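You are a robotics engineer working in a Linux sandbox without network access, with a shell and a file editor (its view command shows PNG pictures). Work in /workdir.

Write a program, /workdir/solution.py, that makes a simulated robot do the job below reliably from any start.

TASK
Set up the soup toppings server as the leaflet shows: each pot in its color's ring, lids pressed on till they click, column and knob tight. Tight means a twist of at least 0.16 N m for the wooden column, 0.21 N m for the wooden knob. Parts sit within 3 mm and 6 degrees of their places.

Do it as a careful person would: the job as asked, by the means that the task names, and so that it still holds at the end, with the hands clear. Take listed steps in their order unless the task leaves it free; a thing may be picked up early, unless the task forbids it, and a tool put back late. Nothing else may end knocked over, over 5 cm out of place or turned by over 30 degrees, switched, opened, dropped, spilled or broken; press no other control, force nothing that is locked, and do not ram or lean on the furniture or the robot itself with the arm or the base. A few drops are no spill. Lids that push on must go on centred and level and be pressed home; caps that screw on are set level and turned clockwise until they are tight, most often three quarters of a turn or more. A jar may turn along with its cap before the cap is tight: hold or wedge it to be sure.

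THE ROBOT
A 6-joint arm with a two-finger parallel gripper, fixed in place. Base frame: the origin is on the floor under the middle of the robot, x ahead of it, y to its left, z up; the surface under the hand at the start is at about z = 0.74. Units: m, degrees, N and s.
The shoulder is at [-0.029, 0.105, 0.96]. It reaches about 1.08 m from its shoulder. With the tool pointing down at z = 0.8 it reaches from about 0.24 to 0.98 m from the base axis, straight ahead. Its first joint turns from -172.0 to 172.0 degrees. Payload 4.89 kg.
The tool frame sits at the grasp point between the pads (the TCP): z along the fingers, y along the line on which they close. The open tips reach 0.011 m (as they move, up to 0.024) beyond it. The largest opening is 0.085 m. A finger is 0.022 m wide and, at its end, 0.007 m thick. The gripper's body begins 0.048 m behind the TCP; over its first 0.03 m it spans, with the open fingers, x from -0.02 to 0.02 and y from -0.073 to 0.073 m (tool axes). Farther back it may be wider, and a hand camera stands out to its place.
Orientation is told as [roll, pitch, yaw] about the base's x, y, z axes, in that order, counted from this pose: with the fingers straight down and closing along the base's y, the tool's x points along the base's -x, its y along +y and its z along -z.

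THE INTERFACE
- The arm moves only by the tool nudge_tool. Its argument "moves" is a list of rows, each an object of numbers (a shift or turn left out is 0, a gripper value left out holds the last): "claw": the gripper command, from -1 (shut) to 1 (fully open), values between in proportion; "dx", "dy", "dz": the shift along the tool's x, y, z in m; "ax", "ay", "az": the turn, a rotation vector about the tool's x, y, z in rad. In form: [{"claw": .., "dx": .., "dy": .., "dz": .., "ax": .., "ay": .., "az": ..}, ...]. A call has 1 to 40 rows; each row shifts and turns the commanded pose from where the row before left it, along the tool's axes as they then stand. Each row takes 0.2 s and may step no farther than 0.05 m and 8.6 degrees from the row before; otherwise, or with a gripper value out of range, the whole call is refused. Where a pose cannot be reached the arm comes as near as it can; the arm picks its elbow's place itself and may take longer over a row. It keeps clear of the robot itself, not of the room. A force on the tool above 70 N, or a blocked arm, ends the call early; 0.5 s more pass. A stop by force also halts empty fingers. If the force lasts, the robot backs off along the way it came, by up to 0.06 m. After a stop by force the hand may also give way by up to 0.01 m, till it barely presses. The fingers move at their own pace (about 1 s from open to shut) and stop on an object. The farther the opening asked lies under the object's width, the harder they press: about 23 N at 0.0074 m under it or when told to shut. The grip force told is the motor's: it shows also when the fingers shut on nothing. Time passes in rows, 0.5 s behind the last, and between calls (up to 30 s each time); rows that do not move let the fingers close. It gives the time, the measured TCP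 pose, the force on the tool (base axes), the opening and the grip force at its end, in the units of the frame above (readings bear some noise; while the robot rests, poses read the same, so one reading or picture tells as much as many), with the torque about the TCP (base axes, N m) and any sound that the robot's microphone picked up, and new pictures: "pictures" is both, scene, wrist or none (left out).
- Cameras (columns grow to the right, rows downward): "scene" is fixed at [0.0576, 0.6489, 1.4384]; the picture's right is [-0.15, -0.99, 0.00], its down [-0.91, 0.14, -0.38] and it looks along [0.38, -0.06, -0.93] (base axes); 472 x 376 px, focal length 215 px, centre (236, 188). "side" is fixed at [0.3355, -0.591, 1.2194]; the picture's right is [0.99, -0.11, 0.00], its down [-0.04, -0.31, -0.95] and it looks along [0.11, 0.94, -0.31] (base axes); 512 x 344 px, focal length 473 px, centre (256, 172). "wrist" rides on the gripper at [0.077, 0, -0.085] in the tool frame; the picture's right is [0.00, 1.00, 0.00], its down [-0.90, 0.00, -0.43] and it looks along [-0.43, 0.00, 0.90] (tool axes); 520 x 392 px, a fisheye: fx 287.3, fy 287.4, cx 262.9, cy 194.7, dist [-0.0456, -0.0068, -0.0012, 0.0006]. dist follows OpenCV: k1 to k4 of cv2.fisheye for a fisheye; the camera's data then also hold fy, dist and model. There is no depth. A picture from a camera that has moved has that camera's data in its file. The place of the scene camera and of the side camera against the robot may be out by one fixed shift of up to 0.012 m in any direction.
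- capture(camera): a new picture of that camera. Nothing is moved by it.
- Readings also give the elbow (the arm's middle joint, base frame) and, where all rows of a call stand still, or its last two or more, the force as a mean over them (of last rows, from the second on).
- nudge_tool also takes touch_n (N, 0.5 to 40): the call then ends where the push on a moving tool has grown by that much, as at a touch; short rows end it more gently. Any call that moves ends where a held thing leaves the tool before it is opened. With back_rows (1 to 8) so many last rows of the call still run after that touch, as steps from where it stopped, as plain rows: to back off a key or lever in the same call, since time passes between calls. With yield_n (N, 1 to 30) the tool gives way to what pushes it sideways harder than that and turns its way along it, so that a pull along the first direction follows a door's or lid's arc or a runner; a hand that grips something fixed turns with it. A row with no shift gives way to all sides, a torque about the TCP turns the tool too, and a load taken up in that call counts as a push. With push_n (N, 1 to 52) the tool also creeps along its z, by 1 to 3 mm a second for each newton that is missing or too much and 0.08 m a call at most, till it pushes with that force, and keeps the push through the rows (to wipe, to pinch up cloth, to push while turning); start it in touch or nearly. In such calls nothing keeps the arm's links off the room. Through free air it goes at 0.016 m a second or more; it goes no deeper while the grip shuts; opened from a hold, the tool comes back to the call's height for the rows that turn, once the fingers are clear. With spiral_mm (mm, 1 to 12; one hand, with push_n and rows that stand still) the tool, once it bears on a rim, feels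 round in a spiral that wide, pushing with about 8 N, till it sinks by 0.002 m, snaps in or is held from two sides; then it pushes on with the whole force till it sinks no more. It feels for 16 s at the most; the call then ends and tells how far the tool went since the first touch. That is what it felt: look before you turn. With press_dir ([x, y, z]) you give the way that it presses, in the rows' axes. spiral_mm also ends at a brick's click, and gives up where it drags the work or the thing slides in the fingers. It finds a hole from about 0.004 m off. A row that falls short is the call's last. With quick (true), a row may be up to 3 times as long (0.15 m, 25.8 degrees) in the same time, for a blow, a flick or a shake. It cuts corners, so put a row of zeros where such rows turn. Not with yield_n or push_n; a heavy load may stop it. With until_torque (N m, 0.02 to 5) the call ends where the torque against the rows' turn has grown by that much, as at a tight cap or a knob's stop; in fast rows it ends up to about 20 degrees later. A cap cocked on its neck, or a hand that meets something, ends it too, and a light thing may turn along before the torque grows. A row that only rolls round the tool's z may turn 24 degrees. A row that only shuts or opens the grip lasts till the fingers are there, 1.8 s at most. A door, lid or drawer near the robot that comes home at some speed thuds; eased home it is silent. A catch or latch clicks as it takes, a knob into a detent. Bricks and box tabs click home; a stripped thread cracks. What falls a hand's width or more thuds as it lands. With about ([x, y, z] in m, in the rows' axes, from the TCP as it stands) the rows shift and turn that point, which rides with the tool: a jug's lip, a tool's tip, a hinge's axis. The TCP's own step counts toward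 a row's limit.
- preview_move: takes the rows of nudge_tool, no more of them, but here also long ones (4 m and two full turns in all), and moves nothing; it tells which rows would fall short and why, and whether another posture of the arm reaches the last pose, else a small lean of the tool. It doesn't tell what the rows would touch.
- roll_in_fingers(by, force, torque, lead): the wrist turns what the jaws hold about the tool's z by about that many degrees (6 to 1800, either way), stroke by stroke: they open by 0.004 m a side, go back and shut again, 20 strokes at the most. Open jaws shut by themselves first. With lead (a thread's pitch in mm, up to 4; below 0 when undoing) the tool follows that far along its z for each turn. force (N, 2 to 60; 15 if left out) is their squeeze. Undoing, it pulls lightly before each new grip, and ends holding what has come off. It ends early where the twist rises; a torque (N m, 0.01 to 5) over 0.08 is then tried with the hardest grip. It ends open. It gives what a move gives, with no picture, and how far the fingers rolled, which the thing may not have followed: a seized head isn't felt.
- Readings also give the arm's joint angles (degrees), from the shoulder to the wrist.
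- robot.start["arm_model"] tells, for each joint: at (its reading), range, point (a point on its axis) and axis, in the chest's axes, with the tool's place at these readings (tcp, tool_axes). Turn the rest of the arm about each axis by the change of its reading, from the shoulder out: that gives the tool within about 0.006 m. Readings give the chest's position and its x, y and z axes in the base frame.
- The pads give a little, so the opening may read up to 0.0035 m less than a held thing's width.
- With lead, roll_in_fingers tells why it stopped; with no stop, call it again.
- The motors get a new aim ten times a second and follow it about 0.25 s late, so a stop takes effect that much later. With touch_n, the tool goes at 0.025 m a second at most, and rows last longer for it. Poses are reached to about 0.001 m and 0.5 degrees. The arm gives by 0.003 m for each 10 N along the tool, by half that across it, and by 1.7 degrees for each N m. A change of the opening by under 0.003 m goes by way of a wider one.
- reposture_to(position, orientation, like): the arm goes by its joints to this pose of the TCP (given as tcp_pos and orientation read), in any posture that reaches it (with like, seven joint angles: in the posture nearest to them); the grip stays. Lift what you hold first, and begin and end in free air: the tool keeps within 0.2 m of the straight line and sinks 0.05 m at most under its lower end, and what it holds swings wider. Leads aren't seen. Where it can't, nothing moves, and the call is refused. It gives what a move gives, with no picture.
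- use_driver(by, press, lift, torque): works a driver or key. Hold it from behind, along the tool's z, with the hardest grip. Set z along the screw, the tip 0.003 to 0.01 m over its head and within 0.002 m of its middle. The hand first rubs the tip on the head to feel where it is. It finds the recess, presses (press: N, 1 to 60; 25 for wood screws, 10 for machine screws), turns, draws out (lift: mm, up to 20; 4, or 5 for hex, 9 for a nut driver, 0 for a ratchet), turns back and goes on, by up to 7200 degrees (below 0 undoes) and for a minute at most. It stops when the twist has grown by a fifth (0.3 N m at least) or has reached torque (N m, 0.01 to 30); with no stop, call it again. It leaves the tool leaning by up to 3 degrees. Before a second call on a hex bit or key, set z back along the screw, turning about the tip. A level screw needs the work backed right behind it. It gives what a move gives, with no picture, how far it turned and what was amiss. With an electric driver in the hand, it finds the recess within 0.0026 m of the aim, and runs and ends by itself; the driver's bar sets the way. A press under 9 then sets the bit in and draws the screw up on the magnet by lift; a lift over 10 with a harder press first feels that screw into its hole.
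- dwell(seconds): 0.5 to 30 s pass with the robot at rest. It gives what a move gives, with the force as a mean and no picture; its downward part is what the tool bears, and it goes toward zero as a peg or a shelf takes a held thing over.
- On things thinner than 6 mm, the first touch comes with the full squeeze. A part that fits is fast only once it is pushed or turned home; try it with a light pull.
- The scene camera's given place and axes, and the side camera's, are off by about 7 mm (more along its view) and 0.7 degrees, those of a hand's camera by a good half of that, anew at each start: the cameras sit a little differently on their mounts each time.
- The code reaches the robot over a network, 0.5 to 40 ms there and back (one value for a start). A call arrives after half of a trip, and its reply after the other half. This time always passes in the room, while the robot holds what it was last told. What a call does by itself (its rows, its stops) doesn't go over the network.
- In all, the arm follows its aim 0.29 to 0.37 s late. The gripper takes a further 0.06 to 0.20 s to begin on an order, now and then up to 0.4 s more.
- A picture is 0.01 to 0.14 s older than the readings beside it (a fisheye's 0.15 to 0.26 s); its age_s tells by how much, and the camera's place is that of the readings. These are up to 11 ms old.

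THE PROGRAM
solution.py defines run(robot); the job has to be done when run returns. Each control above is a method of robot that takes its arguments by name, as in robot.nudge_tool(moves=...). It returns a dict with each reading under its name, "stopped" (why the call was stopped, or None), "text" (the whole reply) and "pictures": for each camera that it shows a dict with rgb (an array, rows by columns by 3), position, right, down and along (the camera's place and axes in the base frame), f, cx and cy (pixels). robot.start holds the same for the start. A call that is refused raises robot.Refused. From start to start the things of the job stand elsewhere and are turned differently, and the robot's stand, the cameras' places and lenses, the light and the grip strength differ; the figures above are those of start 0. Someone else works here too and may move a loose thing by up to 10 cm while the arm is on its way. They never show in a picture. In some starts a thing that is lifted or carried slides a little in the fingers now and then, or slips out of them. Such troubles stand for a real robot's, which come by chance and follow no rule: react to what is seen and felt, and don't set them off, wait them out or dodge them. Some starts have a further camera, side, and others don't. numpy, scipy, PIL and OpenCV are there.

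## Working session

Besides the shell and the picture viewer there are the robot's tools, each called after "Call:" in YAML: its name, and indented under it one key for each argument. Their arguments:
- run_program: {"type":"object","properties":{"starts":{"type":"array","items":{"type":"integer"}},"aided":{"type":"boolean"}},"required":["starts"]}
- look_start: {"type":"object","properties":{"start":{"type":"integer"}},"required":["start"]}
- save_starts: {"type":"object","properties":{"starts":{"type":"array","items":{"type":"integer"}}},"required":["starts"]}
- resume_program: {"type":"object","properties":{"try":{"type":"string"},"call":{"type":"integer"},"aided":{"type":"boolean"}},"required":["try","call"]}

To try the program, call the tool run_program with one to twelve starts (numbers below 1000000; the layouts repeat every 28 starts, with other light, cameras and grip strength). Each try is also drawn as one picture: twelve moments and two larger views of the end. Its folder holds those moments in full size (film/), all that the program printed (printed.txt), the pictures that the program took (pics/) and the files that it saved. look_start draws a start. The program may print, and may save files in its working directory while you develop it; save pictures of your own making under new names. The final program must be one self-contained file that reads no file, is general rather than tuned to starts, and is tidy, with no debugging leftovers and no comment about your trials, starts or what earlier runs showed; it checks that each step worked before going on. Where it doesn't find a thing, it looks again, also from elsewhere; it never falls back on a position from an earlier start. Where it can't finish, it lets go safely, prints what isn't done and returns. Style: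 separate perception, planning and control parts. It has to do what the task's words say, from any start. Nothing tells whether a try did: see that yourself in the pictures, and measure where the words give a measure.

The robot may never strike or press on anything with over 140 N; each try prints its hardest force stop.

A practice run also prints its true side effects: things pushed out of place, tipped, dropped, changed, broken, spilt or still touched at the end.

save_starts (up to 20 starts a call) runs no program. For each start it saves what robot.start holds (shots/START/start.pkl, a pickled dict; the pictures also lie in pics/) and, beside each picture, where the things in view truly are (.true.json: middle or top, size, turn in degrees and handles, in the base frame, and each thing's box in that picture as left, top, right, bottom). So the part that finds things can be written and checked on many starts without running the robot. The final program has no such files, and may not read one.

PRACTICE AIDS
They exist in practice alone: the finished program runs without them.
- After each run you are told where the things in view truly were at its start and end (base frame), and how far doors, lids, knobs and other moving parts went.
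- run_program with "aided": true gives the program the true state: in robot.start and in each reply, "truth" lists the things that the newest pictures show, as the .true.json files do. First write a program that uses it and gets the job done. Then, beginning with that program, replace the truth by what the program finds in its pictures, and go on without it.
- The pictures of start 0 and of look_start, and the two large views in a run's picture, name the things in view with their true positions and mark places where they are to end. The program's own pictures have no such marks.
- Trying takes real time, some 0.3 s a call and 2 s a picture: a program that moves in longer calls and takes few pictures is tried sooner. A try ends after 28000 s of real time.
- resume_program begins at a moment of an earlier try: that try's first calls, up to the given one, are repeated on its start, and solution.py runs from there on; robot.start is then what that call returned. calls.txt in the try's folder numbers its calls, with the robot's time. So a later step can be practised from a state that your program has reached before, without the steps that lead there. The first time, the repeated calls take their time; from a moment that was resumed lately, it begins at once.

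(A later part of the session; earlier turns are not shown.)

```bash
cd /workdir && wc -l src/*.py && cat src/a_head.py src/b_geometry.py src/c_parts.py src/d_camera.py
```

```text
   21 src/a_head.py
  166 src/b_geometry.py
  136 src/c_parts.py
  255 src/d_camera.py
  520 src/e_find.py
   81 src/g_kinematics.py
  238 src/h_planner.py
  114 src/i_control.py
  142 src/k_lookout.py
  368 src/m_task.py
 2041 total
"""Assembles the soup toppings server in the leaflet's order.

Parts of this file:
  geometry     poses and the shapes of the parts
  perception   finding and measuring the parts in the pictures
  planning     grasps, view points and clearances
  control      arm and gripper moves
  task         the assembly steps, each with its checks

Lengths are in metres, angles in degrees, poses are 4 x 4 matrices in the base frame.
"""
import copy
import dataclasses
import functools
import itertools

import cv2
import numpy as np
from scipy.optimize import linear_sum_assignment
from scipy.spatial.transform import Rotation


# ======================================================================================
# Geometry
# ======================================================================================

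UP = np.array([0.0, 0.0, 1.0])


def unit(v):
    v = np.asarray(v, float)
    return v / np.maximum(np.linalg.norm(v, axis=-1, keepdims=True), 1e-12)


def wrap(angle, period=360.0):
    return (angle + period / 2) % period - period / 2


def heading(angle):
    return np.array([np.cos(np.radians(angle)), np.sin(np.radians(angle)), 0.0])


def bearing(v):
    return float(np.degrees(np.arctan2(v[1], v[0])))


def angle_between(a, b):
    return float(np.degrees(np.arccos(np.clip(unit(a) @ unit(b), -1, 1))))


def frame(position=(0, 0, 0), axes=None):
    pose = np.eye(4)
    pose[:3, 3] = position
    if axes is not None:
        pose[:3, :3] = axes
    return pose


def shift(x=0.0, y=0.0, z=0.0):
    return frame((x, y, z))


def turn(axis, angle):
    return frame(axes=Rotation.from_euler(axis, angle, degrees=True).as_matrix())


def swing(a, b):
    """The smallest rotation matrix that takes direction a to direction b."""
    return Rotation.from_rotvec(unit(np.cross(a, b)) * np.radians(angle_between(a, b))).as_matrix()


def inverse(pose):
    return frame(-pose[:3, :3].T @ pose[:3, 3], pose[:3, :3].T)


def apply(pose, points):
    return np.asarray(points, float) @ pose[:3, :3].T + pose[:3, 3]


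def place_of(pose):
    return pose[:3, 3].copy()


def tilt_of(pose):
    return angle_between(pose[:3, 2], UP)


def yaw_of(pose):
    return bearing(pose[:3, 0])


def moved(pose, offset):
    """The pose shifted along the base's axes."""
    return frame(pose[:3, 3] + offset, pose[:3, :3])


def flat_distance(a, b):
    return float(np.hypot(*(np.asarray(a)[:2] - np.asarray(b)[:2])))


def circle(radius, height=0.0, count=24):
    return np.array([radius * heading(360 * i / count) + height * UP for i in range(count)])


class Shape:
    """A solid of revolution, given by its outline (radius, height) in millimetres.

    rims are the outline's corners that show as circles; sides are the outline's
    segments that show as silhouettes. Both default to all of them.
    """

    CELL = 0.00025
    MARGIN = 0.1

    def __init__(self, outline, rims=None, sides=None):
        self.outline = np.array(outline, float) / 1000
        count = len(outline)
        self.rims = [i for i in range(count) if outline[i][0] > 0] if rims is None else rims
        rising = [i for i in range(count - 1) if outline[i + 1][1] > outline[i][1] and outline[i][0] > 0]
        self.sides = rising if sides is None else sides
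        self.radius, self.height = self.outline.max(axis=0)
        self.foot = self.outline[:, 1].min()
        self.hull = np.concatenate([circle(r, h, 16) for r, h in self.outline])
        cells = (self.outline - (0, self.foot - self.MARGIN)) / self.CELL
        air = np.ones((cells.max(axis=0) + self.MARGIN / self.CELL)[::-1].astype(int), np.uint8)
        cv2.fillPoly(air, [np.round(cells * 16).astype(np.int32)], 0, shift=4)
        self.field = cv2.distanceTransform(air, cv2.DIST_L2, cv2.DIST_MASK_PRECISE) * self.CELL

    def distance(self, points):
        """How far points in the solid's own frame are from it: 0 inside, MARGIN or more if far."""
        r = (np.hypot(points[..., 0], points[..., 1]) / self.CELL + 0.5).astype(int)
        h = ((points[..., 2] - self.foot + self.MARGIN) / self.CELL + 0.5).astype(int)
        rows, cols = self.field.shape
        return self.field[np.clip(h, 0, rows - 1), np.minimum(r, cols - 1)]

    def hides(self, points, eye):
        """Which points the solid hides from the eye (all in the solid's own frame)."""
        rays = unit(eye - points)
        middle = np.array([0, 0, (self.height + self.foot) / 2])
        reach = np.hypot(self.radius, self.height - middle[2])
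        along = np.sum((middle - points) * rays, axis=1)
        half = np.sqrt(np.maximum(reach ** 2 - np.sum((middle - points) ** 2, axis=1) + along ** 2, 0))
        near = (half > 0) & (along + half > 0)
        start = np.maximum(along - half, 0)[near, None]
        steps = start + ((along + half)[near, None] - start) * np.linspace(0, 1, 48) ** 1.4
        hidden = np.zeros(len(points), bool)
        hidden[near] = self.distance(points[near, None] + steps[..., None] * rays[near, None]).min(axis=1) == 0
        return hidden

    def edges(self, eye, spacing):
        """Points on the edges as seen from the eye, with their tangents and outward directions."""
        found = []
        for i in self.rims:
            r, h = self.outline[i]
            a = np.linspace(0, 2 * np.pi, max(12, int(2 * np.pi * r / spacing)), endpoint=False)
            radial = np.c_[np.cos(a), np.sin(a), 0 * a]
            before = unit(self.outline[i] - self.outline[i - 1])
            after = unit(self.outline[(i + 1) % len(self.outline)] - self.outline[i])
            out_h, out_r = unit(before + after) * (-1, 1)
            found.append((r * radial + h * UP, np.cross(UP, radial), out_r * radial + abs(out_h) * UP))
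        for i in self.sides:
            (r0, h0), (r1, h1) = self.outline[i], self.outline[i + 1]
            slope = (r1 - r0) / (h1 - h0)
            cosine = (r0 + slope * (eye[2] - h0)) / max(np.hypot(eye[0], eye[1]), 1e-9)
            count = int(np.hypot(r1 - r0, h1 - h0) / spacing)
            if abs(cosine) > 0.95 or count < 1:
                continue
            h = h0 + (h1 - h0) * (np.arange(count)[:, None] + 0.5) / count
            for sign in (-1, 1):
                radial = heading(bearing(eye) + sign * np.degrees(np.arccos(cosine)))
                ones = np.ones((count, 1))
                found.append(((r0 + slope * (h - h0)) * radial + h * UP,
                              ones * unit(slope * radial + UP), ones * unit(radial - slope * UP)))
        return [np.concatenate(column) for column in zip(*found)]


def tube(inner, outer, height, **options):
    return Shape([(inner, 0), (outer, 0), (outer, height), (inner, height)], **options)


def body_of(shape):
    """A body is a list of shapes, each with its pose in the body."""
    return [(shape, np.eye(4))]


def solids_of(body, pose):
    return [(shape, pose @ local) for shape, local in body]


# ======================================================================================
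# The parts and the scene
# ======================================================================================

# The server's frame lies in the middle of its top, with x toward the yellow ring.
# In the leaflet the pots' labels face its -y, and the spoons' bowls spread along its x.
TABLE_GUESS = 0.74
BOARD = 0.008
SLAB_HEIGHT = 0.022
SLAB = Shape([(0, -22), (113, -22), (113, -1), (112.2, 0), (0, 0)], rims=[3], sides=[])
STUD = Shape([(0, 0), (2.5, 0), (2.5, 10), (0, 10)], rims=[], sides=[])
RING = tube(26, 29.3, 10)
SOCKET = tube(6.2, 8.5, 28, rims=[2, 3])
RING_PLACES = [shift(*0.0732 * heading(60 * i)) for i in range(6)]
SOCKET_PLACES = [shift(*0.0982 * heading(90 + 120 * i)) for i in range(3)]
SERVER = body_of(SLAB) + body_of(STUD) + [(RING, p) for p in RING_PLACES] + [(SOCKET, p) for p in SOCKET_PLACES]
HUES = {"yellow": 42, "green": 112, "red": 359, "blue": 216, "orange": 22, "purple": 288}

# Each part's frame lies in the middle of its foot.
SHAPES = {
    "pot": Shape([(0, 0), (25, 0), (25, 47), (22.6, 48), (22.6, 42), (0, 42)], rims=[1, 2, 3], sides=[1]),
    "lid": Shape([(26, 0), (29.3, 0), (29.3, 10), (28.6, 11.3), (17.7, 11.3), (17.7, 9.5), (26, 9.5)], rims=[1, 3, 4]),
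    "column": Shape([(0, 0), (12, 0), (12, 105), (2.5, 105), (2.5, 121), (0, 121)], rims=[1, 2, 4]),
    "dish": Shape([(3.3, 0), (34, 0), (50, 22), (46, 22), (30, 4), (3.3, 4)], rims=[2, 3, 4, 5], sides=[]),
    "knob": Shape([(0, 0), (9, 0), (9, 20), (14, 27), (14, 41), (9, 46), (0, 46)], rims=[1, 3, 4, 5]),
    "spoon": Shape([(0, 0), (4.4, 0), (4.4, 66), (2, 68), (2, 84), (11.5, 93), (11.5, 106), (0, 115)],
                   rims=[1], sides=[1, 3]),
}
COUNTS = {"pot": 6, "lid": 6, "dish": 1, "column": 1, "spoon": 3, "knob": 1}
RING_PLAY = 0.001
LID_SEAT = 0.0402
STACK_SEATS = {"column": 0.0, "dish": 0.105, "knob": 0.109}
THREAD_PITCH = 0.001
HOLDER = tube(6.3, 8.8, 28, rims=[1, 2, 3], sides=[1])
LABEL_ARC = 118.0
BOWL_HEIGHT, BOWL_AXES = 0.0995, np.array([(0.0115, 0, 0), (0, 0, 0.0155), (0, 0, 0)])

# The leaflet's frame lies in the middle of its lower edge, with x pointing behind it.
LEAFLET_WIDTH, LEAFLET_LENGTH = 0.42, 0.305
LEAFLET_SLOPE = turn("y", 29.0)[:3, 2]


@dataclasses.dataclass(eq=False)
class Part:
    kind: str
    pose: np.ndarray
    colour: str = ""
    views: list = dataclasses.field(default_factory=list)
    match: float = 0.0
    in_holder: bool = False
    placed: bool = False

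    @property
    def name(self):
        return f"{self.colour} {self.kind}".strip()

    @property
    def shape(self):
        return SHAPES[self.kind]

    @property
    def body(self):
        return body_of(self.shape) + (body_of(HOLDER) if self.in_holder else [])

    @property
    def middle(self):
        return apply(self.pose, self.shape.height / 2 * UP)

    @property
    def lowest(self):
        return apply(self.pose, self.shape.hull)[:, 2].min()

    @property
    def lying(self):
        return tilt_of(self.pose) > 45


@dataclasses.dataclass
class Scene:
    """What is known of the things on the table."""
    server: np.ndarray
    leaflet: np.ndarray = None
    parts: list = dataclasses.field(default_factory=list)
    fixtures: list = dataclasses.field(default_factory=list)
    clearings: list = dataclasses.field(default_factory=list)

    @property
    def table(self):
        return self.server[2, 3] - SLAB_HEIGHT

    def all_of(self, kind):
        return [part for part in self.parts if part.kind == kind]

    def loose(self, kind):
        return [part for part in self.all_of(kind) if not part.placed]

    def move_server(self, pose):
        for part in self.parts:
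            if part.placed:
                part.pose = pose @ inverse(self.server) @ part.pose
        self.server = pose

    def solids(self, without=None):
        found = solids_of(SERVER, self.server)
        for part in self.parts:
            if part is not without:
                found += solids_of(part.body, part.pose)
        return found + self.fixtures

    def leaflet_distance(self, points):
        """How far points are from the leaflet, which stands like a tent."""
        if self.leaflet is None:
            return np.full(points.shape[:-1], np.inf)
        x, y, z = np.moveaxis(apply(inverse(self.leaflet), points), -1, 0)
        back, _, top = LEAFLET_LENGTH * LEAFLET_SLOPE
        face = (np.abs(x - back) - back) * LEAFLET_SLOPE[2] + z * LEAFLET_SLOPE[0]
        return np.hypot(np.maximum(np.maximum(face, z - top), 0), np.maximum(np.abs(y) - LEAFLET_WIDTH / 2, 0))


def fingertip_reach(opening):
    """How far the fingertips stand beyond the TCP; they advance as the linkage closes."""
    return float(np.interp(opening, [0, 0.024, 0.049, 0.058, 0.07, 0.085],
                           [0.0243, 0.0240, 0.0212, 0.0193, 0.0162, 0.0108]))


def gripper_boxes(opening):
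    """Boxes (low corner, high corner) in the tool frame that cover what the gripper hides."""
    half, tip = opening / 2, fingertip_reach(opening)
    boxes = [((-0.038, -0.04, -0.14), (0.038, 0.04, -0.095)), ((-0.021, -0.073, -0.095), (0.021, 0.073, -0.05))]
    for y0, y1, x, z0, z1 in ((half + 0.0005, half + 0.009, 0.012, tip - 0.04, tip + 0.001),
                              (half + 0.002, half + 0.016, 0.012, tip - 0.04, tip - 0.006),
                              (half * 0.7, half + 0.033, 0.017, -0.06, tip - 0.038)):
        boxes += [((-x, y0, z0), (x, y1, z1)), ((-x, -y1, z0), (x, -y0, z1))]
    return np.array(boxes)

# ======================================================================================
# Perception: cameras and edge fitting
# ======================================================================================

class View:
    """One picture with its camera. For the hand camera, mount corrects the camera's given pose."""

    def __init__(self, picture, tool=None, opening=None, mount=None):
        self.rgb = np.asarray(picture["rgb"])
        self.image = cv2.GaussianBlur(self.rgb.astype(np.float32), (0, 0), 0.6)
        axes = np.array([picture["right"], picture["down"], picture["along"]], float).T
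        self.given = frame(picture["position"], Rotation.from_matrix(axes).as_matrix())
        self.mount = np.eye(4) if mount is None else mount
        self.focal = np.array([picture["f"], picture.get("fy", picture["f"])], float)
        self.centre = np.array([picture["cx"], picture["cy"]], float)
        self.dist = picture["dist"] if picture.get("model") == "fisheye" else None
        self.tool, self.opening = tool, opening

    def free(self):
        """The pixels that show the room, not the gripper or the lens's rim."""
        rows, cols = self.rgb.shape[:2]
        pixels = np.mgrid[:rows:4, :cols:4][::-1].transpose(1, 2, 0) + 1.5
        free = self.in_picture(pixels, 2) & ~self.behind_gripper(self.eye + self.rays(pixels))
        free = cv2.erode(free.astype(np.float32), np.ones((3, 3)))
        return cv2.resize(free, (cols, rows), interpolation=cv2.INTER_NEAREST)

    def masked(self, solids):
        """This view without the pixels that the solids cover."""
        view = copy.copy(self)
        view.free = self.free.copy()
        for shape, pose in solids:
            pixels = self.project(apply(pose, shape.hull))
            if self.in_picture(pixels).any():
                cv2.fillConvexPoly(view.free, cv2.convexHull(pixels.astype(np.int32)), 0)
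        return view

    def from_tool(self):
        """This view with the tool's frame in place of the base frame."""
        view = copy.copy(self)
        view.given, view.tool = inverse(self.tool) @ self.given, np.eye(4)
        return view

    @property
    def pose(self):
        return self.given @ self.mount

    @property
    def eye(self):
        return place_of(self.pose)

    def _bend(self, theta):
        square = theta * theta
        k = self.dist
        return 1 + square * (k[0] + square * (k[1] + square * (k[2] + square * k[3])))

    def project(self, points):
        q = apply(inverse(self.pose), points)
        if self.dist is None:
            scale = 1 / np.maximum(q[..., 2], 1e-3)
        else:
            r = np.maximum(np.hypot(q[..., 0], q[..., 1]), 1e-9)
            theta = np.minimum(np.arctan2(r, q[..., 2]), 1.6)
            scale = theta * self._bend(theta) / r
        return self.centre + self.focal * q[..., :2] * scale[..., None]

    def rays(self, pixels):
        xy = (np.asarray(pixels, float) - self.centre) / self.focal
        if self.dist is None:
            depth = np.ones(xy.shape[:-1])
        else:
            bent = np.maximum(np.linalg.norm(xy, axis=-1), 1e-9)
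            theta = bent
            for _ in range(8):
                theta = bent / self._bend(theta)
            depth = bent / np.tan(theta)
        return unit(np.concatenate([xy, depth[..., None]], axis=-1)) @ self.pose[:3, :3].T

    def on_level(self, pixels, z):
        """Where the pixels' rays meet the level plane at height z."""
        rays = self.rays(pixels)
        return self.eye + rays * ((z - self.eye[2]) / np.minimum(rays[..., 2:], -1e-3))

    def in_picture(self, pixels, margin=4):
        rows, cols = self.rgb.shape[:2]
        inside = ((pixels >= margin) & (pixels <= (cols - 1 - margin, rows - 1 - margin))).all(axis=-1)
        if self.dist is not None:
            inside &= np.linalg.norm(pixels - self.centre, axis=-1) < 0.98 * self.focal[0] - margin
        return inside

    def behind_gripper(self, points):
        """Which points the gripper hides."""
        hidden = np.zeros(points.shape[:-1], bool)
        if self.tool is None:
            return hidden
        to_tool = inverse(self.tool)
        eye = apply(to_tool, self.eye)
        spans = apply(to_tool, points) - eye
        spans = np.where(np.abs(spans) < 1e-9, 1e-9, spans)
        for low, high in gripper_boxes(self.opening):
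            a, b = (low - eye) / spans, (high - eye) / spans
            enter, leave = np.minimum(a, b).max(axis=-1), np.maximum(a, b).min(axis=-1)
            hidden |= (enter < leave) & (enter < 1) & (leave > 0)
        return hidden

    def shows(self, points, margin=4):
        return self.in_picture(self.project(points), margin) & ~self.behind_gripper(points)

    def sample(self, pixels, image=None):
        """The picture's values at any array of pixel positions."""
        image = self.image if image is None else image
        flat = pixels.reshape(-1, 2).astype(np.float32)
        grid = np.zeros((len(flat) // 1024 + 1, 1024, 2), np.float32)
        grid.reshape(-1, 2)[:len(flat)] = flat
        values = cv2.remap(image, grid, None, cv2.INTER_LINEAR, borderMode=cv2.BORDER_REPLICATE)
        return values.reshape((-1,) + image.shape[2:])[:len(flat)].reshape(pixels.shape[:-1] + image.shape[2:])


def visible_edges(body, pose, view, others=(), spacing=0.002):
    """The edge points of a body (shapes with their poses in it) that the view shows, with tangents."""
    solids = solids_of(body, pose)
    points, tangents, outward = [], [], []
    for shape, where in solids:
        if shape.rims or shape.sides:
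            p, t, n = shape.edges(apply(inverse(where), view.eye), spacing)
            points.append(apply(where, p))
            tangents.append(t @ where[:3, :3].T)
            outward.append(n @ where[:3, :3].T)
    points, tangents, outward = map(np.concatenate, (points, tangents, outward))
    keep = view.shows(points)
    lifted = points + 0.0005 * outward
    for shape, where in solids + list(others):
        back = inverse(where)
        keep[keep] = ~shape.hides(apply(back, lifted[keep]), apply(back, view.eye))
    return points[keep], tangents[keep]


class EdgeProbe:
    """The colour edges that cross the normals of a body's projected outline in one view."""

    STEP = 0.5

    def __init__(self, view, points, tangents, reach, contrast):
        self.view, self.points = view, points
        pixels = view.project(points)
        along = unit(view.project(points + 1e-4 * tangents) - pixels)
        normals = along[:, ::-1] * (1, -1)
        # Pixels that an edge moves along its normal for each metre that its point moves.
        self.gain = np.stack([np.sum((view.project(points + 1e-4 * axis) - pixels) * normals, axis=1)
                              for axis in np.eye(3)], axis=1) / 1e-4
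        self.steps = np.arange(-reach, reach + self.STEP / 2, self.STEP)
        wide = np.arange(-reach - 1, reach + 1 + self.STEP / 2, self.STEP)
        line = pixels[:, None] + wide[None, :, None] * normals[:, None]
        left, middle, right = (view.sample(line + side * along[:, None]) for side in (-1.2, 0, 1.2))
        mean = (left + middle + right) / 3
        light = np.sqrt(np.clip(mean[:, 1:-1].mean(axis=2), 30, None) / 120)
        across = np.linalg.norm(mean[:, 2:] - mean[:, :-2], axis=2) / light
        askew = np.linalg.norm(right - left, axis=2)[:, 1:-1] / 2.4 / light
        a, b, c = across[:, :-2], across[:, 1:-1], across[:, 2:]
        peak = (b >= a) & (b > c)
        self.offsets = self.steps + self.STEP * np.where(peak, (a - c) / np.minimum(a - 2 * b + c, -1e-6) / 2, 0)
        clear = np.maximum(b - 1.5 * askew[:, 1:-1], 0)
        self.strength = np.where(peak, clear ** 2 / (clear ** 2 + contrast ** 2), 0)
        self.strength *= np.sqrt(b / np.maximum(b.max(axis=1, keepdims=True), 1e-6)) * 0.5 + 0.5

    def pull(self, offsets, blur):
        """Toward which offset each point is drawn from its present one, and how firmly."""
        weights = self.strength * np.exp(-0.5 * ((self.offsets - offsets[:, None]) / blur) ** 2)
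        total = weights.sum(axis=1)
        return (weights * self.offsets).sum(axis=1) / (total + 1e-9), total / (total + 0.25)

    def support(self, offsets, blur):
        """The mean edge strength for each row of candidate offsets."""
        kernel = np.exp(-0.5 * ((self.offsets[:, None] - self.steps[None, :, None]) / blur) ** 2)
        table = (kernel * self.strength[:, None]).max(axis=2)
        index = np.round((offsets - self.steps[0]) / self.STEP).astype(int)
        inside = (index >= 0) & (index < len(self.steps))
        return (table[np.arange(len(table)), np.clip(index, 0, len(self.steps) - 1)] * inside).sum(axis=-1)


def nudged(pose, change):
    """The pose shifted by change[:3] and turned about its origin by the rotation vector change[3:]."""
    return frame(place_of(pose) + change[:3], Rotation.from_rotvec(change[3:]).as_matrix() @ pose[:3, :3])


def edge_probes(body, pose, views, reach, others=(), contrast=10.0, spacing=0.002):
    probes = []
    for view in views:
        points, tangents = visible_edges(body, pose, view, others, spacing)
        if len(points) > 3:
            probes.append(EdgeProbe(view, points, tangents, reach, contrast))
    return probes


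def edge_score(body, pose, views, **options):
    """The share of the body's outline that lies on edges of the pictures."""
    probes = edge_probes(body, pose, views, 3, **options)
    total = sum(len(p.points) for p in probes)
    return sum(p.support(np.zeros(len(p.points)), 0.9) for p in probes) / max(total, 30)


def fit_edges(body, pose, views, spread, blurs=(2.5, 1.5, 1.0, 0.7), mount_spread=None, prior=None, **options):
    """Moves the body onto the pictures' edges; returns its pose.

    spread is how far the pose may be from the prior: x, y, z in metres, then the turns about them
    in degrees. With mount_spread (metres, degrees) the views' camera mount is fitted too.
    """
    sigma = np.r_[spread[:3], np.radians(spread[3:])]
    if mount_spread is not None:
        sigma = np.r_[sigma, [mount_spread[0]] * 3, [np.radians(mount_spread[1])] * 3]
    stiffness = 1 / np.maximum(sigma, 1e-7) ** 2
    prior = pose if prior is None else prior
    for blur in blurs:
        probes = edge_probes(body, pose, views, np.ceil(2.5 * blur + 1), **options)
        if not probes:
            break
        jacobians = []
        for p in probes:
            columns = [p.gain, np.cross(p.points - place_of(pose), p.gain)]
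            if mount_spread is not None:
                axes = p.view.given[:3, :3]
                columns += [-p.gain @ axes, -np.cross(p.points - p.view.eye, p.gain) @ axes]
            jacobians.append(np.hstack(columns))
        away = np.r_[place_of(pose) - place_of(prior), Rotation.from_matrix(pose[:3, :3] @ prior[:3, :3].T).as_rotvec()]
        if mount_spread is not None:
            mount = views[0].mount
            away = np.r_[away, place_of(mount), Rotation.from_matrix(mount[:3, :3]).as_rotvec()]
        change = np.zeros(len(sigma))
        for _ in range(10):
            normal, right = np.diag(stiffness), -stiffness * away
            for p, jacobian in zip(probes, jacobians):
                target, weight = p.pull(jacobian @ change, blur)
                weighted = jacobian.T * weight / (2.0 + blur ** 2)
                normal, right = normal + weighted @ jacobian, right + weighted @ target
            change = np.linalg.solve(normal, right)
        pose = nudged(pose, change[:6])
        if mount_spread is not None:
            mount = nudged(views[0].mount, change[6:])
            for view in views:
                view.mount = mount
    return pose


def slide_search(body, pose, views, span, step=0.001, axes=np.eye(3)[:2], blur=1.2, **options):
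    """The body's pose after the best shift along the given axes, each by up to span."""
    nearest = min(np.linalg.norm(view.eye - place_of(pose)) / view.focal[0] for view in views)
    probes = edge_probes(body, pose, views, np.ceil(1.5 * span / nearest + 2), **options)
    ticks = np.arange(-span, span + step / 2, step)
    shifts = np.array(list(itertools.product(ticks, repeat=len(axes)))) @ axes
    if not probes:
        return pose
    score = sum(p.support(shifts @ p.gain.T, blur) for p in probes)
    return moved(pose, shifts[np.argmax(score)])
```

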